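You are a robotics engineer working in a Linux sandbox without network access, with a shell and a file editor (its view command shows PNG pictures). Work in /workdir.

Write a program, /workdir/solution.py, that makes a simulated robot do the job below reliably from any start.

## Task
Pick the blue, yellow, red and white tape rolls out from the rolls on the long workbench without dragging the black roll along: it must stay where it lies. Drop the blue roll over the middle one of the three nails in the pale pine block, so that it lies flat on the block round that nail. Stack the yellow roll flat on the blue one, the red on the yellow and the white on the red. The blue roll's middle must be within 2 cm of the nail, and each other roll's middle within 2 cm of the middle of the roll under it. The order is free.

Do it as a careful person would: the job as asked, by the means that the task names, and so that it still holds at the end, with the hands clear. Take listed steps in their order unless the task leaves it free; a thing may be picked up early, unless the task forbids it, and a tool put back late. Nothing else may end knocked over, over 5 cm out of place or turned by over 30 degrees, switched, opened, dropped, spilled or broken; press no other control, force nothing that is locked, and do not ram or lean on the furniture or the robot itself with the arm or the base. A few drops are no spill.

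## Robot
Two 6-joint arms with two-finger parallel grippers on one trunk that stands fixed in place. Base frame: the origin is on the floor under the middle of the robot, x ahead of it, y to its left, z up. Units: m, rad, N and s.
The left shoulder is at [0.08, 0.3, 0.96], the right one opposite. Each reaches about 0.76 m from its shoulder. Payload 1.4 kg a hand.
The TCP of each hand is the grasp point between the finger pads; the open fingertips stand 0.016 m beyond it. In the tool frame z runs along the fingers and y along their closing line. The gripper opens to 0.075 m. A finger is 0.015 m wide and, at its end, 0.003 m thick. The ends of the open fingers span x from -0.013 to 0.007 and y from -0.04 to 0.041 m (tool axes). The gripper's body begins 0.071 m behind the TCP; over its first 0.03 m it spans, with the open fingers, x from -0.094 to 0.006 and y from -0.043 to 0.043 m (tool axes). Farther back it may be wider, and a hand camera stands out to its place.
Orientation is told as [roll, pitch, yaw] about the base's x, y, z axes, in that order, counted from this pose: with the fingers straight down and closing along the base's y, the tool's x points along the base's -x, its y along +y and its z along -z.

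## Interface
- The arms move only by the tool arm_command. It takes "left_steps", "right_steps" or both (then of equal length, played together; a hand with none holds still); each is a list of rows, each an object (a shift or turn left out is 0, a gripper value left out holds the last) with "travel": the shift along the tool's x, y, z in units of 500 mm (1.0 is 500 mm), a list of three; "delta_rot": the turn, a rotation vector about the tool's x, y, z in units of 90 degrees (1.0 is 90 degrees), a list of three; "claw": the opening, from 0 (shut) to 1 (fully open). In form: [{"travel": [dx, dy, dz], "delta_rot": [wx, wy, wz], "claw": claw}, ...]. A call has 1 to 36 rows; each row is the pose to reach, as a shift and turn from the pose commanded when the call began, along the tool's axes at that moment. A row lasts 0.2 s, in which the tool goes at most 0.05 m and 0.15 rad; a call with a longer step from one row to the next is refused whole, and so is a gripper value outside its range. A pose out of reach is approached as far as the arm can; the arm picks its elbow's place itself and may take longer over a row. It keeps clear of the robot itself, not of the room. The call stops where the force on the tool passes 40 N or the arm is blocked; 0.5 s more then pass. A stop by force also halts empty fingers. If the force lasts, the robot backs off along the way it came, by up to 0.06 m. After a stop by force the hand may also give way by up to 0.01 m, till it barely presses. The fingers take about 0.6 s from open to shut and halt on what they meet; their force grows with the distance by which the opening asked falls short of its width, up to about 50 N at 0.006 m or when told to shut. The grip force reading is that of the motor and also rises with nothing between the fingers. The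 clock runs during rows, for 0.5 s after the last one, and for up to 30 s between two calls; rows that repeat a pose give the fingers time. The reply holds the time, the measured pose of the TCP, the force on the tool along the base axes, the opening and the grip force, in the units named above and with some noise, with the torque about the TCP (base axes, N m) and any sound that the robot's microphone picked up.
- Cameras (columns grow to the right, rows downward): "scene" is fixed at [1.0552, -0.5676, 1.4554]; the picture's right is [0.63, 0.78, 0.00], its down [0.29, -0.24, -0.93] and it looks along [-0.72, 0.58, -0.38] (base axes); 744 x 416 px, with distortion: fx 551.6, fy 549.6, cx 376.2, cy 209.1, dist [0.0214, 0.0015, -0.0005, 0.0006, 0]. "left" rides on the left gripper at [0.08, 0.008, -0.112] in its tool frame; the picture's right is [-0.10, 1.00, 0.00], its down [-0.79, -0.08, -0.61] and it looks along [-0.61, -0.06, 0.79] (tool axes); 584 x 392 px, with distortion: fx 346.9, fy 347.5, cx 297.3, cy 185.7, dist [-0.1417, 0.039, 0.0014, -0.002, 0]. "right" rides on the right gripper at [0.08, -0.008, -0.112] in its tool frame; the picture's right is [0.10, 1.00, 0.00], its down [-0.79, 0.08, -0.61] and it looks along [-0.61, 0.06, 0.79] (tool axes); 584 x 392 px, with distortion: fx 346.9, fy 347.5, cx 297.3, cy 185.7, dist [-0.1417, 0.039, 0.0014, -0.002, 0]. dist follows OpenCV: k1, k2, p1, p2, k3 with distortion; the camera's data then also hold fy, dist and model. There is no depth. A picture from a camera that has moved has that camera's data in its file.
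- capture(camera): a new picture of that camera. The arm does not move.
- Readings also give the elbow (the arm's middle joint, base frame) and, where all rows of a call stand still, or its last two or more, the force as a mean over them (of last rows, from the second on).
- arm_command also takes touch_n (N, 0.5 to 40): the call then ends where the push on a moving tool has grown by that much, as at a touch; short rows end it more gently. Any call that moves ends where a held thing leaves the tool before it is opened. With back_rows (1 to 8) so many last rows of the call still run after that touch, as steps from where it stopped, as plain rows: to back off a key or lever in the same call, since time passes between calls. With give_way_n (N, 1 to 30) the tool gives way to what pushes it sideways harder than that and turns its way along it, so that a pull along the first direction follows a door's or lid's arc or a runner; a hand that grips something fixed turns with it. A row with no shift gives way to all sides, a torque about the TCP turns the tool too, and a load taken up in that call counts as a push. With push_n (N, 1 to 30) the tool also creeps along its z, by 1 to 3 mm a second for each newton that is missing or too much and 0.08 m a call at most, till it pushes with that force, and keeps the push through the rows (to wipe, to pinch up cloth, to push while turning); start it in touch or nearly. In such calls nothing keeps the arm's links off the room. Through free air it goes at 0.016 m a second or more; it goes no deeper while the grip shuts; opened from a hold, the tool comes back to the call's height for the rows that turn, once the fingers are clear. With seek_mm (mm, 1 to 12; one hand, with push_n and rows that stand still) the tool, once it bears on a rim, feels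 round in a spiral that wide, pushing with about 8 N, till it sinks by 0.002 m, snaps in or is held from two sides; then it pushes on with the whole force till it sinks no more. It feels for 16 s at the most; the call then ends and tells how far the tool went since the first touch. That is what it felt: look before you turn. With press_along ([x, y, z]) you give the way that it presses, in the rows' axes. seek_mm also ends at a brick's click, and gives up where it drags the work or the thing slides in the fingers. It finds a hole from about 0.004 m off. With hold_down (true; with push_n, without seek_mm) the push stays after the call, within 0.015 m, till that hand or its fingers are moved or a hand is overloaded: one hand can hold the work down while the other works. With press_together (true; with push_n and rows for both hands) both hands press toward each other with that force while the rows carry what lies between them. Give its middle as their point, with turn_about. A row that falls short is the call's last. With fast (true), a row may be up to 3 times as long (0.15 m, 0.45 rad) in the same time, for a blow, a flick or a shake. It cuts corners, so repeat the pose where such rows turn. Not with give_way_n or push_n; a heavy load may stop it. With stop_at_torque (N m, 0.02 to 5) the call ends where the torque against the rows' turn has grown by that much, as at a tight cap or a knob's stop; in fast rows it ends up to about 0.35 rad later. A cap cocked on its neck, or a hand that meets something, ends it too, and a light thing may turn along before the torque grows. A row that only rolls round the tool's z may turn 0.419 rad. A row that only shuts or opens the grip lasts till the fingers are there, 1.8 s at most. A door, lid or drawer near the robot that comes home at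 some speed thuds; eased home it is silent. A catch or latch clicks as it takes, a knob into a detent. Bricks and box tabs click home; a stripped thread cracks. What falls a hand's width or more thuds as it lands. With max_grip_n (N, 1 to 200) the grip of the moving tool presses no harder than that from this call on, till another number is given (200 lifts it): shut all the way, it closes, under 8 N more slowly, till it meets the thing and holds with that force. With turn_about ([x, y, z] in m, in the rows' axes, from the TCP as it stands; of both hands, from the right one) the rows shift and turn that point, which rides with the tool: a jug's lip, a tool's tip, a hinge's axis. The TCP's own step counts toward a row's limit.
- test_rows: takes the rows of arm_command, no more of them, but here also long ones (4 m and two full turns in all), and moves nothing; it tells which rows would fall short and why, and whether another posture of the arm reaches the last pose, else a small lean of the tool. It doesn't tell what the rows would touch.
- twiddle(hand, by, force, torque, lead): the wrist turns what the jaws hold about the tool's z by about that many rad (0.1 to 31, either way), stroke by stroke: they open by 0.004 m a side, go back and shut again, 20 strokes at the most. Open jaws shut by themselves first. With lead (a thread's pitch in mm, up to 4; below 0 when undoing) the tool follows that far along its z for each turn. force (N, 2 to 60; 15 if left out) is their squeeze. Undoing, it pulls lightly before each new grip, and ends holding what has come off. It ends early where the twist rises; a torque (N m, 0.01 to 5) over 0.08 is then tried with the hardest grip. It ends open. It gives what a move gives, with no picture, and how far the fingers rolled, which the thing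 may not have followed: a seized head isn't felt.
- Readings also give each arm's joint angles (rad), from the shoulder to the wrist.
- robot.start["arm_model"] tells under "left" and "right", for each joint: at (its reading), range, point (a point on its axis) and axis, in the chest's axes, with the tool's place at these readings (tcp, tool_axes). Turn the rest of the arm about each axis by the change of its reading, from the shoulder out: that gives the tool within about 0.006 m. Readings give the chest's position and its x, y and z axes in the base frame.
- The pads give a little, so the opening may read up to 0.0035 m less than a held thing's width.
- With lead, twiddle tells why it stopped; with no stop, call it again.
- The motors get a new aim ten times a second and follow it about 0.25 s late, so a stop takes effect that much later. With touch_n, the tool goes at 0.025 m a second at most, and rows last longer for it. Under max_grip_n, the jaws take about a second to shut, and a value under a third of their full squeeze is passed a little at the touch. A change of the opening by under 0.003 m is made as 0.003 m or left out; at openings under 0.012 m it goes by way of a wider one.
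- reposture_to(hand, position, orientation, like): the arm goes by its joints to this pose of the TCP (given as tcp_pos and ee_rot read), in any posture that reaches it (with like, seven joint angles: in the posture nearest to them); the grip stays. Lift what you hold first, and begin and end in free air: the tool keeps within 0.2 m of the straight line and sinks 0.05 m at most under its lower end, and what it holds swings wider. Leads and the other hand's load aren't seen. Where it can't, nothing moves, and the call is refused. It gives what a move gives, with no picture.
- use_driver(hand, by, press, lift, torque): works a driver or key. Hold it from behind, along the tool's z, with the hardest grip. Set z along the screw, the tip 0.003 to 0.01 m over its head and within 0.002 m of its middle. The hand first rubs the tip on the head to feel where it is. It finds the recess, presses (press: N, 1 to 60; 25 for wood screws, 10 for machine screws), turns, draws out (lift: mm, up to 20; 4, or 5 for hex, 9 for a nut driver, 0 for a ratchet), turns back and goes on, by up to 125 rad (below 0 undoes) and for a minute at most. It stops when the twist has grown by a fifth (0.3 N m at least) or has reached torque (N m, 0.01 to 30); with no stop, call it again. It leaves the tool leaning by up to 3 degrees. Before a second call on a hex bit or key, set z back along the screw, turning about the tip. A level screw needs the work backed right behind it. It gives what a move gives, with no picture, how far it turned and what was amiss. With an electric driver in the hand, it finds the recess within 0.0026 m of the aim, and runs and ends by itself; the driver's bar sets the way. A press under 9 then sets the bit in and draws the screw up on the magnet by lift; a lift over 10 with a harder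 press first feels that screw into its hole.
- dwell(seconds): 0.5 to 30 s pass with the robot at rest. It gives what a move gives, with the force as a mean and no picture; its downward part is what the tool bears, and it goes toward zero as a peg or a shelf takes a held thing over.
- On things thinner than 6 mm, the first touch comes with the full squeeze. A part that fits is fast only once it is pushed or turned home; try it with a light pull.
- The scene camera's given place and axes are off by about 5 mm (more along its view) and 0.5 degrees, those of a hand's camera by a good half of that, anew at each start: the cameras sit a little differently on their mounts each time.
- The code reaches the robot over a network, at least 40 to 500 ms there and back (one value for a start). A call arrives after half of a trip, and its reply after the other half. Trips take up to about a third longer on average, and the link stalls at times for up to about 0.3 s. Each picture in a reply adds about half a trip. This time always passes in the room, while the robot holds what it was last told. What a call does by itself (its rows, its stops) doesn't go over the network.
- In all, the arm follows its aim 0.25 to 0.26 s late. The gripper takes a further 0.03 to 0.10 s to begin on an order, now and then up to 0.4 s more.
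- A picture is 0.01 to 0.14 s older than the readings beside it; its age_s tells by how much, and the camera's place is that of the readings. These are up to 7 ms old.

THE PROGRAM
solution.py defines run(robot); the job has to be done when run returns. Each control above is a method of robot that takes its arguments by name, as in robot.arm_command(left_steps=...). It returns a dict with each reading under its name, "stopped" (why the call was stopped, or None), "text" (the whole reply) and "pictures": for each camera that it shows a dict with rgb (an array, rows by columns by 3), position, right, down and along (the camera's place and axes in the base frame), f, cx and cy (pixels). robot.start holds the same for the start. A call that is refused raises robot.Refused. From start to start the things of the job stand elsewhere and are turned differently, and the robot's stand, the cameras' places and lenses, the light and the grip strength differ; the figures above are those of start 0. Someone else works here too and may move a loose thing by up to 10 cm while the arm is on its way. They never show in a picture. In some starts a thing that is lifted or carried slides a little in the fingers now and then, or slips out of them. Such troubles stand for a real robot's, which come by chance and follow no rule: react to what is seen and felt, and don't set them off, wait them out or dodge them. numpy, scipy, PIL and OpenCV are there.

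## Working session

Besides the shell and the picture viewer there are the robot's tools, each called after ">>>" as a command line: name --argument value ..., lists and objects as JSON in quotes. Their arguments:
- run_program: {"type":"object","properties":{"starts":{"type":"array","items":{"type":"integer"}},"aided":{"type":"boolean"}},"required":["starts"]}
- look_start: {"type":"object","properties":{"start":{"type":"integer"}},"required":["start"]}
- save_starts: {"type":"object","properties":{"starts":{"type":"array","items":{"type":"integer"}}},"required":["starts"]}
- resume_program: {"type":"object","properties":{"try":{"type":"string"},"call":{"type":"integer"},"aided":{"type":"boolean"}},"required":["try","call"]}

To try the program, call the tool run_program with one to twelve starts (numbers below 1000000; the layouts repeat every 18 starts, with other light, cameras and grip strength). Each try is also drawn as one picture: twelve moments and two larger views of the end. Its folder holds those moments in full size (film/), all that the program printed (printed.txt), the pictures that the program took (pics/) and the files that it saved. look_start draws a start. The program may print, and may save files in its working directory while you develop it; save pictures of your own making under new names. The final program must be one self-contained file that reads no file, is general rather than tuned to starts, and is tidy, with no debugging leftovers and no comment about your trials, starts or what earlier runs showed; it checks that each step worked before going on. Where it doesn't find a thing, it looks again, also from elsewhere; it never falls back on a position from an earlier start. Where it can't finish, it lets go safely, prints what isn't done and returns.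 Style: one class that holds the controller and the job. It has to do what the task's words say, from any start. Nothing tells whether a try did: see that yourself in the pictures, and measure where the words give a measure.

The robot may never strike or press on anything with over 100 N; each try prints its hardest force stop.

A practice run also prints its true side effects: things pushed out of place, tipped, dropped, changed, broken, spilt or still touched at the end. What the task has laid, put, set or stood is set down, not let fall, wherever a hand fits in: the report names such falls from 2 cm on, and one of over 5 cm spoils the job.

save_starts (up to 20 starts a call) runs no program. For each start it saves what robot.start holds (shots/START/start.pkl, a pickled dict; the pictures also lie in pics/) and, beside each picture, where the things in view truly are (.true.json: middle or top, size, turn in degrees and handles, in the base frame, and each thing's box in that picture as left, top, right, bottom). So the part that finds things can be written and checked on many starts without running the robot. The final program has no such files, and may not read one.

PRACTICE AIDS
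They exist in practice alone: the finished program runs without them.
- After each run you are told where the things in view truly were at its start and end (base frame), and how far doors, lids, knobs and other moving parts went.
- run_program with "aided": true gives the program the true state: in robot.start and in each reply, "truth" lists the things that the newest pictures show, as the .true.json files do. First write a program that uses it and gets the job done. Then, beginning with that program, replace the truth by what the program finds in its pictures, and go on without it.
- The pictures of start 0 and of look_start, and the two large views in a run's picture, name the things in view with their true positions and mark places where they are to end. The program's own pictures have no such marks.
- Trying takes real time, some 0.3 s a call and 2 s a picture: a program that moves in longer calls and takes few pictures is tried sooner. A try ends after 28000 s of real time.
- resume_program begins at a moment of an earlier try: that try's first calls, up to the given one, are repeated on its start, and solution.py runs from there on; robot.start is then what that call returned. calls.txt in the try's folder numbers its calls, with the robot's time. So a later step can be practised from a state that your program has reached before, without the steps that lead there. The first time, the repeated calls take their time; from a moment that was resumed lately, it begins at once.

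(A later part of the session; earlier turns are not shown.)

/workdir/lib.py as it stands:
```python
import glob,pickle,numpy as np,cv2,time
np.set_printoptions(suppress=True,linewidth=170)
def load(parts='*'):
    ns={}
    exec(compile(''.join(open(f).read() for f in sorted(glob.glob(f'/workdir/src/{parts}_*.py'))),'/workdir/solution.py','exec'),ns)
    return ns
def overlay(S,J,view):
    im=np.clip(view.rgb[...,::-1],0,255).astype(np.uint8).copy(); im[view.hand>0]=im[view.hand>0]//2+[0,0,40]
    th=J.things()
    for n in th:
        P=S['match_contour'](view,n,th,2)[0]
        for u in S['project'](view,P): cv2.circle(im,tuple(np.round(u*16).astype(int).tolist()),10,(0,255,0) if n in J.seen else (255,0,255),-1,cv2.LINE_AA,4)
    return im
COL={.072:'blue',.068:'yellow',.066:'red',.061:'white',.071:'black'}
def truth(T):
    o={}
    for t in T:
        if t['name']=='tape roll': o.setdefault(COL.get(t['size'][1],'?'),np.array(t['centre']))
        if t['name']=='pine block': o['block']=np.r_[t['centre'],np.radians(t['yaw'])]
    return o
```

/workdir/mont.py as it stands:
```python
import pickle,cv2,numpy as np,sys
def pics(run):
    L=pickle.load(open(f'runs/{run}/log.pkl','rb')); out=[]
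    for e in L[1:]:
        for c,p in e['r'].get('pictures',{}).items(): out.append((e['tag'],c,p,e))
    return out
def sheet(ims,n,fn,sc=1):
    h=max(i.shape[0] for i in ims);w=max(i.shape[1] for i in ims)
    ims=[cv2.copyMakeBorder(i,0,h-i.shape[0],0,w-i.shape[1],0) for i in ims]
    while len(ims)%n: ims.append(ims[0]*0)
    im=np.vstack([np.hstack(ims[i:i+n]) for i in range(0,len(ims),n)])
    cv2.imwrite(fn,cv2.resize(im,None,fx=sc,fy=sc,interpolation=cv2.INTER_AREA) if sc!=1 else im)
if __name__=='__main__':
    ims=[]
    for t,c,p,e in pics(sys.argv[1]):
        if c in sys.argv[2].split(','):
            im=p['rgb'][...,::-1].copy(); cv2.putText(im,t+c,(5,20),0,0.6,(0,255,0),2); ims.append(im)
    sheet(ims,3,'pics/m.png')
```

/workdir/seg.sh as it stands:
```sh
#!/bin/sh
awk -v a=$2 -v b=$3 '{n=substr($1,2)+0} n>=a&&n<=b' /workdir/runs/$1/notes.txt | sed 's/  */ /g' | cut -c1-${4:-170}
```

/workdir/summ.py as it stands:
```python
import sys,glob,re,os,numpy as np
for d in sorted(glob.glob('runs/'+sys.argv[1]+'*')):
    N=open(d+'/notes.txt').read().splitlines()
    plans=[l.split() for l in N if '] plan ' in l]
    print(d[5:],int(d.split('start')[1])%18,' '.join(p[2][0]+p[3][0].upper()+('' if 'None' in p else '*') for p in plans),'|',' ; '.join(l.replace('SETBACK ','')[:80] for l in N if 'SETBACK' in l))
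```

>>> run_program --starts '[40,41,42,43,44,45,46,47,48,49,50,51]'

```text
start 40: the program ran to its end; ended at 201 s after 151 calls; force stops 0; side effects: none; picture: runs/016_start40/film.png
truly, at the start (base frame, m): tape roll middle [0.56, 0.138, 0.977], turned -180.0 degrees; pine block middle [0.558, -0.062, 0.96], turned 126.0 degrees; tape roll middle [0.555, 0.13, 0.958], turned 180.0 degrees; tape roll middle [0.604, 0.115, 0.939], turned -180.0 degrees; tape roll middle [0.549, 0.105, 0.939], turned -180.0 degrees; tape roll middle [0.57, 0.18, 0.939], turned -180.0 degrees; first started nail middle [0.599, -0.119, 0.995], slid to 0.0 (shut 0.0, open 0.023); second started nail middle [0.558, -0.062, 0.995], slid to 0.0 (shut 0.0, open 0.023); third started nail middle [0.517, -0.005, 0.995], slid to 0.0 (shut 0.0, open 0.023); hex key middle [0.683, -0.265, 0.706], turned -89.0 degrees; hex key middle [0.683, -0.386, 0.706], turned -92.0 degrees; hex key drawer middle [0.699, -0.36, 0.72], slid to 0.0 (shut 0.0, open 0.296); flat file middle [0.737, 0.3, 0.943], turned -89.0 degrees
truly, at the end (base frame, m): tape roll middle [0.56, -0.066, 0.999], turned 173.0 degrees; pine block middle [0.558, -0.062, 0.96], turned 126.0 degrees; tape roll middle [0.557, -0.068, 1.018], turned 173.0 degrees; tape roll middle [0.557, -0.072, 1.037], turned 175.0 degrees; tape roll middle [0.557, -0.074, 1.056], turned 173.0 degrees; tape roll middle [0.57, 0.18, 0.939], turned 180.0 degrees; first started nail middle [0.599, -0.119, 0.995], slid to 0.0 (shut 0.0, open 0.023); third started nail middle [0.517, -0.005, 0.995], slid to 0.0 (shut 0.0, open 0.023); flat file middle [0.737, 0.3, 0.943], turned -89.0 degrees
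truly, parts that move: first started nail slides from 0 (shut) to 23 (open) mm: 0 at the start, 0 to 0 on the way, 0 at the end; second started nail slides from 0 (shut) to 23 (open) mm: 0 at the start, 0 to 0 on the way, 0 at the end; third started nail slides from 0 (shut) to 23 (open) mm: 0 at the start, 0 to 0 on the way, 0 at the end; hex key drawer slides from 0 (shut) to 296 (open) mm: 0 at the start, 0 to 0 on the way, 0 at the end; second slotted screw turns from 0 (shut) to 720 (open) degrees: 0 at the start, 0 to 0 on the way, 0 at the end; first slotted screw turns from 0 (shut) to 720 (open) degrees: 0 at the start, 0 to 0 on the way, 0 at the end
Done: the four rolls are stacked round the middle nail.
calls 152 cpu 18

start 41: the program ran to its end; ended at 214 s after 154 calls; force stops 0; side effects: none; picture: runs/016_start41/film.png
truly, at the start (base frame, m): tape roll middle [0.61, 0.088, 0.977], turned -180.0 degrees; pine block middle [0.617, -0.111, 0.96], turned -83.0 degrees; tape roll middle [0.605, 0.08, 0.958], turned 180.0 degrees; tape roll middle [0.654, 0.065, 0.939], turned -180.0 degrees; tape roll middle [0.599, 0.055, 0.939], turned -180.0 degrees; third started nail middle [0.625, -0.18, 0.995], slid to 0.0 (shut 0.0, open 0.023); tape roll middle [0.62, 0.13, 0.939], turned -180.0 degrees; second started nail middle [0.617, -0.111, 0.995], slid to 0.0 (shut 0.0, open 0.023); first started nail middle [0.609, -0.042, 0.995], slid to 0.0 (shut 0.0, open 0.023); hex key middle [0.733, -0.315, 0.706], turned -89.0 degrees; bench vice spindle handle middle [0.382, 0.695, 0.966], turned to -0.0 degrees (shut 0.0, open 4320.0); hex key drawer middle [0.749, -0.41, 0.72], slid to 0.0 (shut 0.0, open 0.296); flat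 file middle [0.787, 0.25, 0.943], turned -89.0 degrees; bench vice moving jaw middle [0.52, 0.695, 1.025], slid to -0.0 (shut 0.0, open 0.072); drill bit drawer middle [0.749, -0.41, 0.627], slid to 0.0 (shut 0.0, open 0.296)
truly, at the end (base frame, m): tape roll middle [0.615, -0.114, 0.999], turned 166.0 degrees; pine block middle [0.617, -0.111, 0.96], turned -83.0 degrees; tape roll middle [0.615, -0.114, 1.018], turned 169.0 degrees; tape roll middle [0.617, -0.118, 1.037], turned 173.0 degrees; tape roll middle [0.619, -0.118, 1.056], turned -132.0 degrees; third started nail middle [0.625, -0.18, 0.995], slid to 0.0 (shut 0.0, open 0.023); tape roll middle [0.62, 0.13, 0.939], turned -180.0 degrees; first started nail middle [0.609, -0.042, 0.995], slid to 0.0 (shut 0.0, open 0.023); bench vice spindle handle middle [0.382, 0.695, 0.966], turned to -0.0 degrees (shut 0.0, open 4320.0); bench vice moving jaw middle [0.52, 0.695, 1.025], slid to -0.0 (shut 0.0, open 0.072)
truly, parts that move: third started nail slides from 0 (shut) to 23 (open) mm: 0 at the start, 0 to 0 on the way, 0 at the end; second started nail slides from 0 (shut) to 23 (open) mm: 0 at the start, 0 to 0 on the way, 0 at the end; first started nail slides from 0 (shut) to 23 (open) mm: 0 at the start, 0 to 0 on the way, 0 at the end; bench vice spindle handle turns from 0 (shut) to 4320 (open) degrees: -0 at the start, -0 to -0 on the way, -0 at the end; hex key drawer slides from 0 (shut) to 296 (open) mm: 0 at the start, 0 to 0 on the way, 0 at the end; bench vice moving jaw slides from 0 (shut) to 72 (open) mm: -0 at the start, -0 to -0 on the way, -0 at the end; drill bit drawer slides from 0 (shut) to 296 (open) mm: 0 at the start, 0 to 0 on the way, 0 at the end; second slotted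 screw turns from 0 (shut) to 720 (open) degrees: 0 at the start, 0 to 0 on the way, 0 at the end
Done: the four rolls are stacked round the middle nail.
calls 155 cpu 22

start 42: the program ran to its end; ended at 197 s after 135 calls; force stops 0; side effects: none; picture: runs/016_start42/film.png
truly, at the start (base frame, m): tape roll middle [0.56, 0.138, 0.977], turned -180.0 degrees; pine block middle [0.561, -0.061, 0.96], turned -9.0 degrees; tape roll middle [0.555, 0.13, 0.958], turned 180.0 degrees; tape roll middle [0.604, 0.115, 0.939], turned -180.0 degrees; tape roll middle [0.549, 0.105, 0.939], turned -180.0 degrees; tape roll middle [0.57, 0.18, 0.939], turned -180.0 degrees; hex key middle [0.683, -0.265, 0.706], turned -89.0 degrees; hex key middle [0.683, -0.386, 0.706], turned -92.0 degrees; hex key drawer middle [0.699, -0.36, 0.72], slid to 0.0 (shut 0.0, open 0.296); flat file middle [0.737, 0.3, 0.943], turned -89.0 degrees
truly, at the end (base frame, m): tape roll middle [0.564, -0.066, 0.999], turned 177.0 degrees; pine block middle [0.561, -0.061, 0.96], turned -9.0 degrees; tape roll middle [0.564, -0.067, 1.018], turned -154.0 degrees; tape roll middle [0.564, -0.068, 1.037], turned 176.0 degrees; tape roll middle [0.564, -0.069, 1.056], turned 174.0 degrees; tape roll middle [0.57, 0.18, 0.939], turned -180.0 degrees; first started nail middle [0.492, -0.05, 0.995], slid to 0.0 (shut 0.0, open 0.023); third started nail middle [0.63, -0.072, 0.995], slid to 0.0 (shut 0.0, open 0.023); flat file middle [0.737, 0.3, 0.943], turned -89.0 degrees
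truly, parts that move: hex key drawer slides from 0 (shut) to 296 (open) mm: 0 at the start, 0 to 0 on the way, 0 at the end; first started nail slides from 0 (shut) to 23 (open) mm: 0 at the start, 0 to 0 on the way, 0 at the end; second started nail slides from 0 (shut) to 23 (open) mm: 0 at the start, 0 to 0 on the way, 0 at the end; third started nail slides from 0 (shut) to 23 (open) mm: 0 at the start, 0 to 0 on the way, 0 at the end; first slotted screw turns from 0 (shut) to 720 (open) degrees: 0 at the start, 0 to 0 on the way, 0 at the end; second slotted screw turns from 0 (shut) to 720 (open) degrees: 0 at the start, 0 to 0 on the way, 0 at the end
Done: the four rolls are stacked round the middle nail.
calls 136 cpu 17

start 43: the program ran to its end; ended at 252 s after 173 calls; force stops 0; side effects: none; picture: runs/016_start43/film.png
truly, at the start (base frame, m): tape roll middle [0.56, 0.088, 0.977], turned -180.0 degrees; pine block middle [0.565, -0.11, 0.96], turned 131.0 degrees; tape roll middle [0.555, 0.08, 0.958], turned 180.0 degrees; tape roll middle [0.604, 0.065, 0.939], turned -180.0 degrees; tape roll middle [0.549, 0.055, 0.939], turned -180.0 degrees; tape roll middle [0.57, 0.13, 0.939], turned -180.0 degrees; second started nail middle [0.565, -0.11, 0.995], slid to 0.0 (shut 0.0, open 0.023); third started nail middle [0.519, -0.057, 0.995], slid to 0.0 (shut 0.0, open 0.023); first started nail middle [0.611, -0.163, 0.995], slid to 0.0 (shut 0.0, open 0.023); bench vice spindle handle middle [0.332, 0.695, 0.966], turned to -0.0 degrees (shut 0.0, open 4320.0); hex key middle [0.683, -0.315, 0.706], turned -89.0 degrees; hex key middle [0.683, -0.436, 0.706], turned -92.0 degrees; hex key drawer middle [0.699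, -0.41, 0.72], slid to 0.0 (shut 0.0, open 0.296)
truly, at the end (base frame, m): tape roll middle [0.565, -0.11, 0.999], turned 170.0 degrees; pine block middle [0.565, -0.11, 0.96], turned 131.0 degrees; tape roll middle [0.561, -0.11, 1.018], turned 168.0 degrees; tape roll middle [0.561, -0.109, 1.037], turned 171.0 degrees; tape roll middle [0.561, -0.109, 1.056], turned -128.0 degrees; first started nail middle [0.611, -0.163, 0.995], slid to 0.0 (shut 0.0, open 0.023); tape roll middle [0.57, 0.13, 0.939], turned 180.0 degrees; third started nail middle [0.519, -0.057, 0.995], slid to 0.0 (shut 0.0, open 0.023); flat file middle [0.737, 0.25, 0.943], turned -89.0 degrees; bench vice moving jaw middle [0.47, 0.695, 1.025], slid to -0.0 (shut 0.0, open 0.072); bench vice spindle handle middle [0.332, 0.695, 0.966], turned to -0.0 degrees (shut 0.0, open 4320.0)
truly, parts that move: second started nail slides from 0 (shut) to 23 (open) mm: 0 at the start, 0 to 0 on the way, 0 at the end; third started nail slides from 0 (shut) to 23 (open) mm: 0 at the start, 0 to 0 on the way, 0 at the end; first started nail slides from 0 (shut) to 23 (open) mm: 0 at the start, 0 to 0 on the way, 0 at the end; bench vice spindle handle turns from 0 (shut) to 4320 (open) degrees: -0 at the start, -0 to -0 on the way, -0 at the end; hex key drawer slides from 0 (shut) to 296 (open) mm: 0 at the start, 0 to 0 on the way, 0 at the end; bench vice moving jaw slides from 0 (shut) to 72 (open) mm: -0 at the start, -0 to -0 on the way, -0 at the end; bench vice swivel body turns from -45 (shut) to 45 (open) degrees: 0 at the start, 0 to 0 on the way, 0 at the end; second slotted screw turns from 0 (shut) to 720 (open) degrees: 0 at the start, 0 to 0 on the way, 0 at the end
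Done: the four rolls are stacked round the middle nail.
calls 174 cpu 21

start 44: the program ran to its end; ended at 197 s after 135 calls; force stops 0; side effects: none; picture: runs/016_start44/film.png
truly, at the start (base frame, m): tape roll middle [0.56, 0.188, 0.977], turned -180.0 degrees; pine block middle [0.561, -0.01, 0.96], turned 32.0 degrees; tape roll middle [0.555, 0.18, 0.958], turned 180.0 degrees; tape roll middle [0.604, 0.165, 0.939], turned -180.0 degrees; tape roll middle [0.549, 0.155, 0.939], turned -180.0 degrees; first started nail middle [0.502, -0.047, 0.995], slid to 0.0 (shut 0.0, open 0.023); second started nail middle [0.561, -0.01, 0.995], slid to 0.0 (shut 0.0, open 0.023); hex key middle [0.683, -0.215, 0.706], turned -89.0 degrees; hex key drawer middle [0.699, -0.31, 0.72], slid to 0.0 (shut 0.0, open 0.296); third started nail middle [0.62, 0.027, 0.995], slid to 0.0 (shut 0.0, open 0.023); flat file middle [0.737, 0.35, 0.943], turned -89.0 degrees
truly, at the end (base frame, m): tape roll middle [0.56, -0.013, 0.999], turned 174.0 degrees; pine block middle [0.561, -0.01, 0.96], turned 32.0 degrees; tape roll middle [0.56, -0.015, 1.018], turned -150.0 degrees; tape roll middle [0.561, -0.02, 1.037], turned 178.0 degrees; tape roll middle [0.562, -0.021, 1.056], turned 178.0 degrees; tape roll middle [0.57, 0.23, 0.939], turned -180.0 degrees; first started nail middle [0.502, -0.047, 0.995], slid to 0.0 (shut 0.0, open 0.023); third started nail middle [0.62, 0.027, 0.995], slid to 0.0 (shut 0.0, open 0.023); flat file middle [0.737, 0.35, 0.943], turned -89.0 degrees; flat screwdriver middle [0.792, 0.355, 0.943], turned -91.0 degrees
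truly, parts that move: first started nail slides from 0 (shut) to 23 (open) mm: 0 at the start, 0 to 0 on the way, 0 at the end; second started nail slides from 0 (shut) to 23 (open) mm: 0 at the start, 0 to 0 on the way, 0 at the end; hex key drawer slides from 0 (shut) to 296 (open) mm: 0 at the start, 0 to 0 on the way, 0 at the end; third started nail slides from 0 (shut) to 23 (open) mm: 0 at the start, 0 to 0 on the way, 0 at the end; first slotted screw turns from 0 (shut) to 720 (open) degrees: 0 at the start, 0 to 0 on the way, 0 at the end; second slotted screw turns from 0 (shut) to 720 (open) degrees: 0 at the start, 0 to 0 on the way, 0 at the end
Done: the four rolls are stacked round the middle nail.
calls 136 cpu 16

start 45: the program ran to its end; ended at 180 s after 140 calls; force stops 0; side effects: none; picture: runs/016_start45/film.png
truly, at the start (base frame, m): tape roll middle [0.56, 0.088, 0.977], turned -180.0 degrees; pine block middle [0.553, -0.12, 0.96], turned -6.0 degrees; tape roll middle [0.555, 0.08, 0.958], turned 180.0 degrees; tape roll middle [0.604, 0.065, 0.939], turned -180.0 degrees; tape roll middle [0.549, 0.055, 0.939], turned -180.0 degrees; first started nail middle [0.483, -0.113, 0.995], slid to 0.0 (shut 0.0, open 0.023); tape roll middle [0.57, 0.13, 0.939], turned -180.0 degrees; second started nail middle [0.553, -0.12, 0.995], slid to 0.0 (shut 0.0, open 0.023); third started nail middle [0.623, -0.127, 0.995], slid to 0.0 (shut 0.0, open 0.023); bench vice spindle handle middle [0.332, 0.695, 0.966], turned to -0.0 degrees (shut 0.0, open 4320.0); hex key middle [0.683, -0.315, 0.706], turned -89.0 degrees; hex key drawer middle [0.699, -0.41, 0.72], slid to 0.0 (shut 0.0, open 0.296)
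truly, at the end (base frame, m): tape roll middle [0.553, -0.121, 0.999], turned 167.0 degrees; pine block middle [0.553, -0.12, 0.96], turned -6.0 degrees; tape roll middle [0.552, -0.121, 1.018], turned 169.0 degrees; tape roll middle [0.552, -0.121, 1.037], turned 171.0 degrees; tape roll middle [0.553, -0.122, 1.056], turned 167.0 degrees; first started nail middle [0.483, -0.113, 0.995], slid to 0.0 (shut 0.0, open 0.023); tape roll middle [0.57, 0.13, 0.939], turned 180.0 degrees; third started nail middle [0.623, -0.127, 0.995], slid to 0.0 (shut 0.0, open 0.023); flat file middle [0.737, 0.25, 0.943], turned -89.0 degrees; bench vice moving jaw middle [0.47, 0.695, 1.025], slid to -0.0 (shut 0.0, open 0.072); bench vice spindle handle middle [0.332, 0.695, 0.966], turned to -0.0 degrees (shut 0.0, open 4320.0)
truly, parts that move: first started nail slides from 0 (shut) to 23 (open) mm: 0 at the start, 0 to 0 on the way, 0 at the end; second started nail slides from 0 (shut) to 23 (open) mm: 0 at the start, 0 to 0 on the way, 0 at the end; third started nail slides from 0 (shut) to 23 (open) mm: 0 at the start, 0 to 0 on the way, 0 at the end; bench vice spindle handle turns from 0 (shut) to 4320 (open) degrees: -0 at the start, -0 to -0 on the way, -0 at the end; hex key drawer slides from 0 (shut) to 296 (open) mm: 0 at the start, 0 to 0 on the way, 0 at the end; bench vice moving jaw slides from 0 (shut) to 72 (open) mm: -0 at the start, -0 to -0 on the way, -0 at the end; bench vice swivel body turns from -45 (shut) to 45 (open) degrees: 0 at the start, 0 to 0 on the way, 0 at the end; second slotted screw turns from 0 (shut) to 720 (open) degrees: 0 at the start, 0 to 0 on the way, 0 at the end
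Done: the four rolls are stacked round the middle nail.
calls 141 cpu 19

start 46: the program ran to its end; ended at 143 s after 103 calls; force stops 0; side effects: none; picture: runs/016_start46/film.png
truly, at the start (base frame, m): tape roll middle [0.56, 0.238, 0.977], turned -180.0 degrees; pine block middle [0.558, 0.033, 0.96], turned -117.0 degrees; tape roll middle [0.555, 0.23, 0.958], turned 180.0 degrees; tape roll middle [0.604, 0.215, 0.939], turned -180.0 degrees; tape roll middle [0.549, 0.205, 0.939], turned -180.0 degrees; tape roll middle [0.57, 0.28, 0.939], turned -180.0 degrees; third started nail middle [0.526, -0.029, 0.995], slid to 0.0 (shut 0.0, open 0.023); first started nail middle [0.59, 0.095, 0.995], slid to 0.0 (shut 0.0, open 0.023); second started nail middle [0.558, 0.033, 0.995], slid to 0.0 (shut 0.0, open 0.023); hex key middle [0.683, -0.286, 0.706], turned -92.0 degrees; hex key middle [0.683, -0.165, 0.706], turned -89.0 degrees; hex key drawer middle [0.699, -0.26, 0.72], slid to 0.0 (shut 0.0, open 0.296); flat file middle [0.737, 0.4, 0.943], turned -89.0 degrees
truly, at the end (base frame, m): tape roll middle [0.559, 0.031, 0.999], turned 159.0 degrees; pine block middle [0.558, 0.033, 0.96], turned -117.0 degrees; tape roll middle [0.561, 0.029, 1.018], turned 124.0 degrees; tape roll middle [0.566, 0.029, 1.037], turned -179.0 degrees; tape roll middle [0.566, 0.027, 1.056], turned 128.0 degrees; tape roll middle [0.57, 0.28, 0.939], turned -180.0 degrees; first started nail middle [0.59, 0.095, 0.995], slid to 0.0 (shut 0.0, open 0.023); third started nail middle [0.526, -0.029, 0.995], slid to 0.0 (shut 0.0, open 0.023); flat file middle [0.737, 0.4, 0.943], turned -89.0 degrees; flat screwdriver middle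 [0.792, 0.405, 0.943], turned -91.0 degrees
truly, parts that move: third started nail slides from 0 (shut) to 23 (open) mm: 0 at the start, 0 to 0 on the way, 0 at the end; first started nail slides from 0 (shut) to 23 (open) mm: 0 at the start, 0 to 0 on the way, 0 at the end; second started nail slides from 0 (shut) to 23 (open) mm: 0 at the start, 0 to 0 on the way, 0 at the end; hex key drawer slides from 0 (shut) to 296 (open) mm: 0 at the start, 0 to 0 on the way, 0 at the end; first slotted screw turns from 0 (shut) to 720 (open) degrees: 0 at the start, 0 to 0 on the way, 0 at the end; second slotted screw turns from 0 (shut) to 720 (open) degrees: 0 at the start, 0 to 0 on the way, 0 at the end
Done: the four rolls are stacked round the middle nail.
calls 104 cpu 15

start 47: the program ran to its end; ended at 254 s after 184 calls; force stops 0; side effects: none; picture: runs/016_start47/film.png
truly, at the start (base frame, m): tape roll middle [0.56, 0.188, 0.977], turned -180.0 degrees; pine block middle [0.559, -0.011, 0.96], turned -75.0 degrees; tape roll middle [0.555, 0.18, 0.958], turned 180.0 degrees; tape roll middle [0.604, 0.165, 0.939], turned -180.0 degrees; tape roll middle [0.549, 0.155, 0.939], turned -180.0 degrees; tape roll middle [0.57, 0.23, 0.939], turned -180.0 degrees; first started nail middle [0.541, 0.057, 0.995], slid to 0.0 (shut 0.0, open 0.023); third started nail middle [0.577, -0.079, 0.995], slid to 0.0 (shut 0.0, open 0.023); second started nail middle [0.559, -0.011, 0.995], slid to 0.0 (shut 0.0, open 0.023); hex key middle [0.683, -0.336, 0.706], turned -92.0 degrees; hex key middle [0.683, -0.215, 0.706], turned -89.0 degrees; hex key drawer middle [0.699, -0.31, 0.72], slid to 0.0 (shut 0.0, open 0.296); flat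 file middle [0.737, 0.35, 0.943], turned -89.0 degrees
truly, at the end (base frame, m): tape roll middle [0.564, -0.016, 0.999], turned 169.0 degrees; pine block middle [0.559, -0.011, 0.96], turned -75.0 degrees; tape roll middle [0.564, -0.019, 1.018], turned -123.0 degrees; tape roll middle [0.567, -0.021, 1.037], turned 178.0 degrees; tape roll middle [0.569, -0.023, 1.056], turned -147.0 degrees; tape roll middle [0.569, 0.23, 0.939], turned 180.0 degrees; first started nail middle [0.541, 0.057, 0.995], slid to 0.0 (shut 0.0, open 0.023); third started nail middle [0.577, -0.079, 0.995], slid to 0.0 (shut 0.0, open 0.023); flat file middle [0.737, 0.35, 0.943], turned -89.0 degrees; flat screwdriver middle [0.792, 0.355, 0.943], turned -91.0 degrees
truly, parts that move: first started nail slides from 0 (shut) to 23 (open) mm: 0 at the start, 0 to 0 on the way, 0 at the end; third started nail slides from 0 (shut) to 23 (open) mm: 0 at the start, 0 to 0 on the way, 0 at the end; second started nail slides from 0 (shut) to 23 (open) mm: 0 at the start, 0 to 0 on the way, 0 at the end; hex key drawer slides from 0 (shut) to 296 (open) mm: 0 at the start, 0 to 0 on the way, 0 at the end; second slotted screw turns from 0 (shut) to 720 (open) degrees: 0 at the start, 0 to 0 on the way, 0 at the end
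Done: the four rolls are stacked round the middle nail.
calls 185 cpu 31

start 48: the program ran to its end; ended at 323 s after 213 calls; force stops 0; side effects: none; picture: runs/016_start48/film.png
truly, at the start (base frame, m): tape roll middle [0.56, 0.088, 0.977], turned -180.0 degrees; pine block middle [0.562, -0.111, 0.96], turned 119.0 degrees; tape roll middle [0.555, 0.08, 0.958], turned 180.0 degrees; tape roll middle [0.604, 0.065, 0.939], turned -180.0 degrees; tape roll middle [0.549, 0.055, 0.939], turned -180.0 degrees; tape roll middle [0.57, 0.13, 0.939], turned -180.0 degrees; first started nail middle [0.596, -0.172, 0.995], slid to 0.0 (shut 0.0, open 0.023); second started nail middle [0.562, -0.111, 0.995], slid to 0.0 (shut 0.0, open 0.023); third started nail middle [0.528, -0.05, 0.995], slid to 0.0 (shut 0.0, open 0.023); bench vice spindle handle middle [0.332, 0.695, 0.966], turned to -0.0 degrees (shut 0.0, open 4320.0); hex key middle [0.683, -0.315, 0.706], turned -89.0 degrees; hex key middle [0.683, -0.436, 0.706], turned -92.0 degrees; hex key drawer middle [0.699, -0.41, 0.72], slid to 0.0 (shut 0.0, open 0.296); bench vice moving jaw middle [0.47, 0.695, 1.025], slid to -0.0 (shut 0.0, open 0.072)
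truly, at the end (base frame, m): tape roll middle [0.559, -0.114, 0.999], turned 167.0 degrees; pine block middle [0.562, -0.111, 0.96], turned 119.0 degrees; tape roll middle [0.555, -0.116, 1.018], turned 171.0 degrees; tape roll middle [0.556, -0.12, 1.037], turned 170.0 degrees; tape roll middle [0.555, -0.12, 1.056], turned -131.0 degrees; first started nail middle [0.596, -0.172, 0.995], slid to 0.0 (shut 0.0, open 0.023); third started nail middle [0.528, -0.05, 0.995], slid to 0.0 (shut 0.0, open 0.023); tape roll middle [0.57, 0.13, 0.939], turned 180.0 degrees; bench vice moving jaw middle [0.47, 0.695, 1.025], slid to -0.0 (shut 0.0, open 0.072); flat file middle [0.737, 0.25, 0.943], turned -89.0 degrees; bench vice spindle handle middle [0.332, 0.695, 0.966], turned to -0.0 degrees (shut 0.0, open 4320.0)
truly, parts that move: first started nail slides from 0 (shut) to 23 (open) mm: 0 at the start, 0 to 0 on the way, 0 at the end; second started nail slides from 0 (shut) to 23 (open) mm: 0 at the start, 0 to 0 on the way, 0 at the end; third started nail slides from 0 (shut) to 23 (open) mm: 0 at the start, 0 to 0 on the way, 0 at the end; bench vice spindle handle turns from 0 (shut) to 4320 (open) degrees: -0 at the start, -0 to -0 on the way, -0 at the end; hex key drawer slides from 0 (shut) to 296 (open) mm: 0 at the start, 0 to 0 on the way, 0 at the end; bench vice moving jaw slides from 0 (shut) to 72 (open) mm: -0 at the start, -0 to -0 on the way, -0 at the end; bench vice swivel body turns from -45 (shut) to 45 (open) degrees: 0 at the start, 0 to 0 on the way, 0 at the end; second slotted screw turns from 0 (shut) to 720 (open) degrees: 0 at the start, 0 to 0 on the way, 0 at the end
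Setback: the white one has moved
Setback: the red one has moved
Done: the four rolls are stacked round the middle nail.
calls 214 cpu 33

start 49: the program ran to its end; ended at 192 s after 154 calls; force stops 0; side effects: none; picture: runs/016_start49/film.png
truly, at the start (base frame, m): tape roll middle [0.56, 0.088, 0.977], turned -180.0 degrees; pine block middle [0.566, -0.114, 0.96], turned -126.0 degrees; tape roll middle [0.555, 0.08, 0.958], turned 180.0 degrees; tape roll middle [0.604, 0.065, 0.939], turned -180.0 degrees; tape roll middle [0.549, 0.055, 0.939], turned -180.0 degrees; third started nail middle [0.525, -0.171, 0.995], slid to 0.0 (shut 0.0, open 0.023); tape roll middle [0.57, 0.13, 0.939], turned -180.0 degrees; second started nail middle [0.566, -0.114, 0.995], slid to 0.0 (shut 0.0, open 0.023); first started nail middle [0.607, -0.057, 0.995], slid to 0.0 (shut 0.0, open 0.023); bench vice spindle handle middle [0.332, 0.695, 0.966], turned to -0.0 degrees (shut 0.0, open 4320.0); hex key middle [0.683, -0.315, 0.706], turned -89.0 degrees; hex key middle [0.683, -0.436, 0.706], turned -92.0 degrees; hex key drawer middle [0.699, -0.41, 0.72], slid to 0.0 (shut 0.0, open 0.296); bench vice moving jaw middle [0.47, 0.695, 1.025], slid to -0.0 (shut 0.0, open 0.072)
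truly, at the end (base frame, m): tape roll middle [0.566, -0.114, 0.999], turned 170.0 degrees; pine block middle [0.566, -0.114, 0.96], turned -126.0 degrees; tape roll middle [0.564, -0.117, 1.018], turned 168.0 degrees; tape roll middle [0.564, -0.119, 1.037], turned 171.0 degrees; tape roll middle [0.563, -0.119, 1.056], turned 170.0 degrees; third started nail middle [0.525, -0.171, 0.995], slid to 0.0 (shut 0.0, open 0.023); tape roll middle [0.57, 0.13, 0.939], turned 180.0 degrees; first started nail middle [0.607, -0.057, 0.995], slid to 0.0 (shut 0.0, open 0.023); flat file middle [0.737, 0.25, 0.943], turned -89.0 degrees; bench vice moving jaw middle [0.47, 0.695, 1.025], slid to -0.0 (shut 0.0, open 0.072); bench vice spindle handle middle [0.332, 0.695, 0.966], turned to -0.0 degrees (shut 0.0, open 4320.0)
truly, parts that move: third started nail slides from 0 (shut) to 23 (open) mm: 0 at the start, 0 to 0 on the way, 0 at the end; second started nail slides from 0 (shut) to 23 (open) mm: 0 at the start, 0 to 0 on the way, 0 at the end; first started nail slides from 0 (shut) to 23 (open) mm: 0 at the start, 0 to 0 on the way, 0 at the end; bench vice spindle handle turns from 0 (shut) to 4320 (open) degrees: -0 at the start, -0 to -0 on the way, -0 at the end; hex key drawer slides from 0 (shut) to 296 (open) mm: 0 at the start, 0 to 0 on the way, 0 at the end; bench vice moving jaw slides from 0 (shut) to 72 (open) mm: -0 at the start, -0 to -0 on the way, -0 at the end; bench vice swivel body turns from -45 (shut) to 45 (open) degrees: 0 at the start, 0 to 0 on the way, 0 at the end; second slotted screw turns from 0 (shut) to 720 (open) degrees: 0 at the start, 0 to 0 on the way, 0 at the end
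Done: the four rolls are stacked round the middle nail.
calls 155 cpu 23

start 50: the program ran to its end; ended at 191 s after 145 calls; force stops 0; side effects: none; picture: runs/016_start50/film.png
truly, at the start (base frame, m): tape roll middle [0.56, 0.238, 0.977], turned -180.0 degrees; pine block middle [0.554, 0.028, 0.96], turned -33.0 degrees; tape roll middle [0.555, 0.23, 0.958], turned 180.0 degrees; tape roll middle [0.604, 0.215, 0.939], turned -180.0 degrees; tape roll middle [0.549, 0.205, 0.939], turned -180.0 degrees; tape roll middle [0.57, 0.28, 0.939], turned -180.0 degrees; first started nail middle [0.495, 0.066, 0.995], slid to 0.0 (shut 0.0, open 0.023); second started nail middle [0.554, 0.028, 0.995], slid to 0.0 (shut 0.0, open 0.023); hex key middle [0.683, -0.286, 0.706], turned -92.0 degrees; hex key middle [0.683, -0.165, 0.706], turned -89.0 degrees; hex key drawer middle [0.699, -0.26, 0.72], slid to 0.0 (shut 0.0, open 0.296); third started nail middle [0.613, -0.01, 0.995], slid to 0.0 (shut 0.0, open 0.023); flat file middle [0.737, 0.4, 0.943], turned -89.0 degrees
truly, at the end (base frame, m): tape roll middle [0.555, 0.026, 0.999], turned 158.0 degrees; pine block middle [0.554, 0.028, 0.96], turned -33.0 degrees; tape roll middle [0.557, 0.024, 1.018], turned 118.0 degrees; tape roll middle [0.559, 0.019, 1.037], turned -179.0 degrees; tape roll middle [0.56, 0.016, 1.056], turned 119.0 degrees; tape roll middle [0.57, 0.28, 0.939], turned 180.0 degrees; first started nail middle [0.495, 0.066, 0.995], slid to 0.0 (shut 0.0, open 0.023); third started nail middle [0.613, -0.01, 0.995], slid to 0.0 (shut 0.0, open 0.023); flat file middle [0.737, 0.4, 0.943], turned -89.0 degrees; flat screwdriver middle [0.792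, 0.405, 0.943], turned -91.0 degrees
truly, parts that move: first started nail slides from 0 (shut) to 23 (open) mm: 0 at the start, 0 to 0 on the way, 0 at the end; second started nail slides from 0 (shut) to 23 (open) mm: 0 at the start, 0 to 0 on the way, 0 at the end; hex key drawer slides from 0 (shut) to 296 (open) mm: 0 at the start, 0 to 0 on the way, 0 at the end; third started nail slides from 0 (shut) to 23 (open) mm: 0 at the start, 0 to 0 on the way, 0 at the end; first slotted screw turns from 0 (shut) to 720 (open) degrees: 0 at the start, 0 to 0 on the way, 0 at the end; second slotted screw turns from 0 (shut) to 720 (open) degrees: 0 at the start, 0 to 0 on the way, 0 at the end
Done: the four rolls are stacked round the middle nail.
calls 146 cpu 20

start 51: the program ran to its end; ended at 218 s after 154 calls; force stops 0; side effects: none; picture: runs/016_start51/film.png
truly, at the start (base frame, m): tape roll middle [0.56, 0.138, 0.977], turned -180.0 degrees; pine block middle [0.563, -0.063, 0.96], turned -51.0 degrees; tape roll middle [0.555, 0.13, 0.958], turned 180.0 degrees; tape roll middle [0.604, 0.115, 0.939], turned -180.0 degrees; tape roll middle [0.549, 0.105, 0.939], turned -180.0 degrees; tape roll middle [0.57, 0.18, 0.939], turned -180.0 degrees; second started nail middle [0.563, -0.063, 0.995], slid to 0.0 (shut 0.0, open 0.023); third started nail middle [0.607, -0.118, 0.995], slid to 0.0 (shut 0.0, open 0.023); first started nail middle [0.519, -0.008, 0.995], slid to 0.0 (shut 0.0, open 0.023); hex key middle [0.683, -0.265, 0.706], turned -89.0 degrees; hex key middle [0.683, -0.386, 0.706], turned -92.0 degrees; hex key drawer middle [0.699, -0.36, 0.72], slid to 0.0 (shut 0.0, open 0.296); flat file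 middle [0.737, 0.3, 0.943], turned -89.0 degrees
truly, at the end (base frame, m): tape roll middle [0.565, -0.063, 0.999], turned 167.0 degrees; pine block middle [0.563, -0.063, 0.96], turned -51.0 degrees; tape roll middle [0.564, -0.068, 1.018], turned 172.0 degrees; tape roll middle [0.565, -0.072, 1.037], turned 169.0 degrees; tape roll middle [0.563, -0.072, 1.056], turned -126.0 degrees; tape roll middle [0.57, 0.18, 0.939], turned 180.0 degrees; third started nail middle [0.607, -0.118, 0.995], slid to 0.0 (shut 0.0, open 0.023); first started nail middle [0.519, -0.008, 0.995], slid to 0.0 (shut 0.0, open 0.023); flat file middle [0.737, 0.3, 0.943], turned -89.0 degrees; flat screwdriver middle [0.792, 0.305, 0.943], turned -91.0 degrees
truly, parts that move: second started nail slides from 0 (shut) to 23 (open) mm: 0 at the start, 0 to 0 on the way, 0 at the end; third started nail slides from 0 (shut) to 23 (open) mm: 0 at the start, 0 to 0 on the way, 0 at the end; first started nail slides from 0 (shut) to 23 (open) mm: 0 at the start, 0 to 0 on the way, 0 at the end; hex key drawer slides from 0 (shut) to 296 (open) mm: 0 at the start, 0 to 0 on the way, 0 at the end; second slotted screw turns from 0 (shut) to 720 (open) degrees: 0 at the start, 0 to 0 on the way, 0 at the end; first slotted screw turns from 0 (shut) to 720 (open) degrees: 0 at the start, 0 to 0 on the way, 0 at the end
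Done: the four rolls are stacked round the middle nail.
calls 155 cpu 21
```

```bash
cd /workdir && python3 summ.py 016 | cut -c1-200; for n in $(grep SETBACK runs/016_start48/notes.txt | sed 's/^\[\([0-9]*\)\].*/\1/'); do ./seg.sh 016_start48 $((n-5)) $((n+3)) 200 | grep -v cmd; echo; done; cat > gaps.py <<'E'
import sys,glob,re,numpy as np
G=[];M=[];R=[]
for d in sorted(sum((glob.glob('runs/'+a+'*') for a in sys.argv[1:]),[])):
    N=open(d+'/notes.txt').read().splitlines();lastg=lastm=None
    for l in N:
        v=lambda: [float(x) for x in re.findall(r'-?[\d.]+',l[l.index(']')+1:])]
        if '] gap' in l: lastg=(v(),d[5:],l[:l.index(']')+1])
        elif '] miss' in l: lastm=(v(),d[5:],l[:l.index(']')+1])
        elif '] look' in l and lastg: G.append(lastg);lastg=None
        elif 'put ease' in l and lastm: M.append(lastm);lastm=None
        if '] travel' in l: R.append((v()[1:],d[5:],l[:l.index(']')+1]))
for n,X in (('gap',G),('miss',M)):
    A=np.array([x[0] for x in X]);print(n,len(A),A.mean(0).round(1),A.std(0).round(1),A.min(0),A.max(0))
print(sorted(R,key=lambda x:x[0][0])[:5]);print(sorted(R,key=lambda x:x[0][1])[:5])
E
python3 gaps.py 016
```

```text
016_start40 4 bL yR rL* rL wL | 
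016_start41 5 bR yR rL* rL wL* wR | 
016_start42 6 bL yL rL* rL wR | 
016_start43 7 bR yR rL* rL* rR wL* wR | 
016_start44 8 bL yL rL* rL wR | 
016_start45 9 bR yR rL* rR wR | 
016_start46 10 bL yL rL wL | 
016_start47 11 bL yL rL* rL wL* wL | 
016_start48 12 bR yR rL* rL* rL* rL wL* wR | [83] the white one has moved ; [94] the red one has moved
016_start49 13 bR yR rL* rL* rR wR | 
016_start50 14 bL yL rL* rL wL | 
016_start51 15 bL yR rL* rL wL* wR | 
[78] look l yel:u100/100/91 red:u100/89/74 bla:u100/74/68,e42/74/68 blu:u100/70/94 whi!:u100/45/20,e-15/45/0,n-15/45/0 blo!:u100/56/28,e24/56/0
[80] look l red:u100/88/71 bla:u100/73/72 yel:u100/66/93 blu:u100/50/91 blo!:u100/50/38,e30/50/38
[83] look l red:u100/86/69,e64/86/70 bla:u100/73/74 blu:u100/57/85 yel:u100/35/91 whi:u100/31/49,e-8/31/0 blo:u100/45/42,e52/45/42
[83] SETBACK the white one has moved
[86] look l yel:u100/100/89 red:u100/90/73 blu:u100/72/94 bla:u100/53/78 whi!:u100/43/19,e-12/43/0,n-12/43/0 blo!:u100/55/32,e25/55/0
[86] plan red left [ 50. -29.] [0.55093074 0.20692608 0.9395 0. 0. ] 0.97 0.23
[86] travel left 3 room 0.045 slack 0.056

[90] look l blu:u100/100/90 red:u100/83/73 bla:u100/79/74 yel:u100/74/86 blo:u100/59/40,e64/59/40 whi:u100/31/43,e0/31/0
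[92] look l bla:u100/83/70,e37/83/69 red:u100/80/71 blo:u100/83/40,e75/83/40 blu:u100/38/75 yel:u100/42/80 whi!:u100/28/12,e0/28/0
[94] look l red:u100/69/17,e33/69/23,n34/69/66 bla:u100/61/79 blo!:u100/78/23,e29/78/0
[94] SETBACK the red one has moved
[97] look l blu:u100/100/91 red:u100/76/18,e57/76/18,n61/76/72 bla:u100/73/74 yel:u100/69/83 whi!:u100/28/27,e0/28/0 blo:u100/56/44,e64/56/45
[97] plan red left [ 53. -29.] [0.52093444 0.20655606 0.9395 0. 0. ] 0.9 0.28
[97] travel left 3 room 0.030 slack 0.090

gap 66 [-0.2  0.8 -0.9] [1.3 1.5 0.6] [-3.5 -3.4 -2.3] [3.  4.1 0.7]
miss 66 [-1.  -0.3  0.3] [1.2 1.3 1.2] [-3.4 -3.2 -2.1] [2.  2.3 2.8]
[([0.01, 0.017], '016_start41', '[140]'), ([0.012, 0.019], '016_start40', '[134]'), ([0.013, 0.023], '016_start42', '[96]'), ([0.013, 0.01], '016_start48', '[202]'), ([0.013, 0.011], '016_start51', '[143]')]
[([0.024, 0.01], '016_start41', '[49]'), ([0.013, 0.01], '016_start48', '[202]'), ([0.037, 0.011], '016_start40', '[12]'), ([0.015, 0.011], '016_start41', '[71]'), ([0.014, 0.011], '016_start43', '[163]')]
```

```bash
cd /workdir && python3 show.py 016_start48 76,78,83,90,92,94 0.8; ./seg.sh 016_start48 70 78 200 | grep -v cmd
```

```text
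[70] look r yel:u100/100/78 blu:u100/82/69,e73/82/69 blo:u100/50/54,e99/50/53
[70] held [ 5.8 0.3 10.1] tilt [ 0.3 -0.1] true None
[70] gap [ 1.4 0.7 -8.1]
[71] gap [ 1.7 0.3 -3.7]
[72] gap [ 2.2 0.1 -0.7]
[75] look r yel:u100/100/91 bla:u100/81/65,e33/81/0,n42/81/69 red:u100/32/47,e8/32/0 blo:u100/26/75
[75] plan red left [ 42. -24.] [0.5509368 0.20632006 0.9395 0. 0. ] 1.0 0.24
[75] travel right 12 room 0.047 slack 0.038
[76] travel left 16 room 0.056 slack 0.048
[78] look l yel:u100/100/91 red:u100/89/74 bla:u100/74/68,e42/74/68 blu:u100/70/94 whi!:u100/45/20,e-15/45/0,n-15/45/0 blo!:u100/56/28,e24/56/0Traceback (most recent call last):
  File "/workdir/show.py", line 22, in <module>
    sheet([draw(L[i],i) for i in idx[:16]],min(n,len(idx)),'pics/m.png',float(sys.argv[3]) if len(sys.argv)>3 else (.8 if n==3 else .65))
           ~~~~^^^^^^^^
  File "/workdir/show.py", line 8, in draw
    c,p=list(e['r']['pictures'].items())[0];v=S['make_view'](p);im=np.ascontiguousarray(p['rgb'][...,::-1])
        ~~~~~~~~~~~~~~~~~~~~~~~~~~~~~~~~^^^
IndexError: list index out of range
```

View /workdir/pics/m.png

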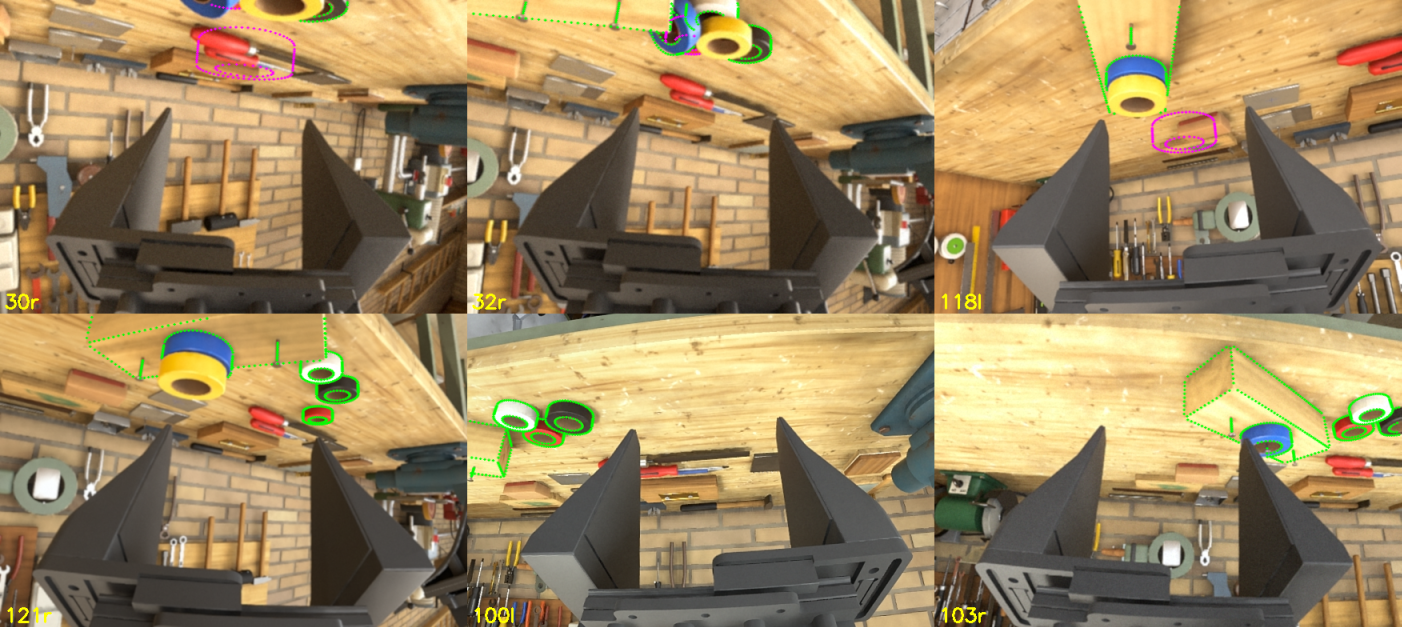

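```bash
cd /workdir && ls && wc -l src/*.py && cat build.sh && ls runs | tail -20
```

```text
__pycache__
audit.py
build.sh
cal1.out
cal1.py
cal2.py
col.pkl
col.py
crop.py
ctl.py
dev_tail.py
ex1.py
ex2.py
ex3.py
ex4.py
facc.pkl
faults_mix.py
faults_none.py
faults_slip.py
fing.py
fing2.py
fing3.py
fr.py
gaps.py
geo.py
kin.py
lib.py
look_moved.pkl
look_true.pkl
mont.py
old
per.pkl
pics
reach.py
resnap.py
rig.py
runs
seg.sh
shots
show.py
solution.py
src
start0
summ.py
t_col.py
t_col2.py
t_d2.py
t_d3.py
t_drift.py
t_edge.py
t_look.py
t_mv.py
t_one.py
t_p2.py
t_p3.py
t_plan.py
t_scene.py
t_v2.py
t_vis.py
t_x.py
tab.py
  154 src/a_head.py
  380 src/b_vision.py
   97 src/b_zplan.py
  300 src/c_sight.py
  145 src/d_motion.py
  343 src/e_job.py
 1419 total
#!/bin/sh
cd /workdir; cat src/*.py > solution.py; [ "$1" = dev ] && cat dev_tail.py faults_${2:-none}.py >> solution.py; python3 -m py_compile solution.py
015_start101
015_start102
015_start103
015_start104
015_start105
015_start106
015_start8116
015_start9010
016_start40
016_start41
016_start42
016_start43
016_start44
016_start45
016_start46
016_start47
016_start48
016_start49
016_start50
016_start51
```

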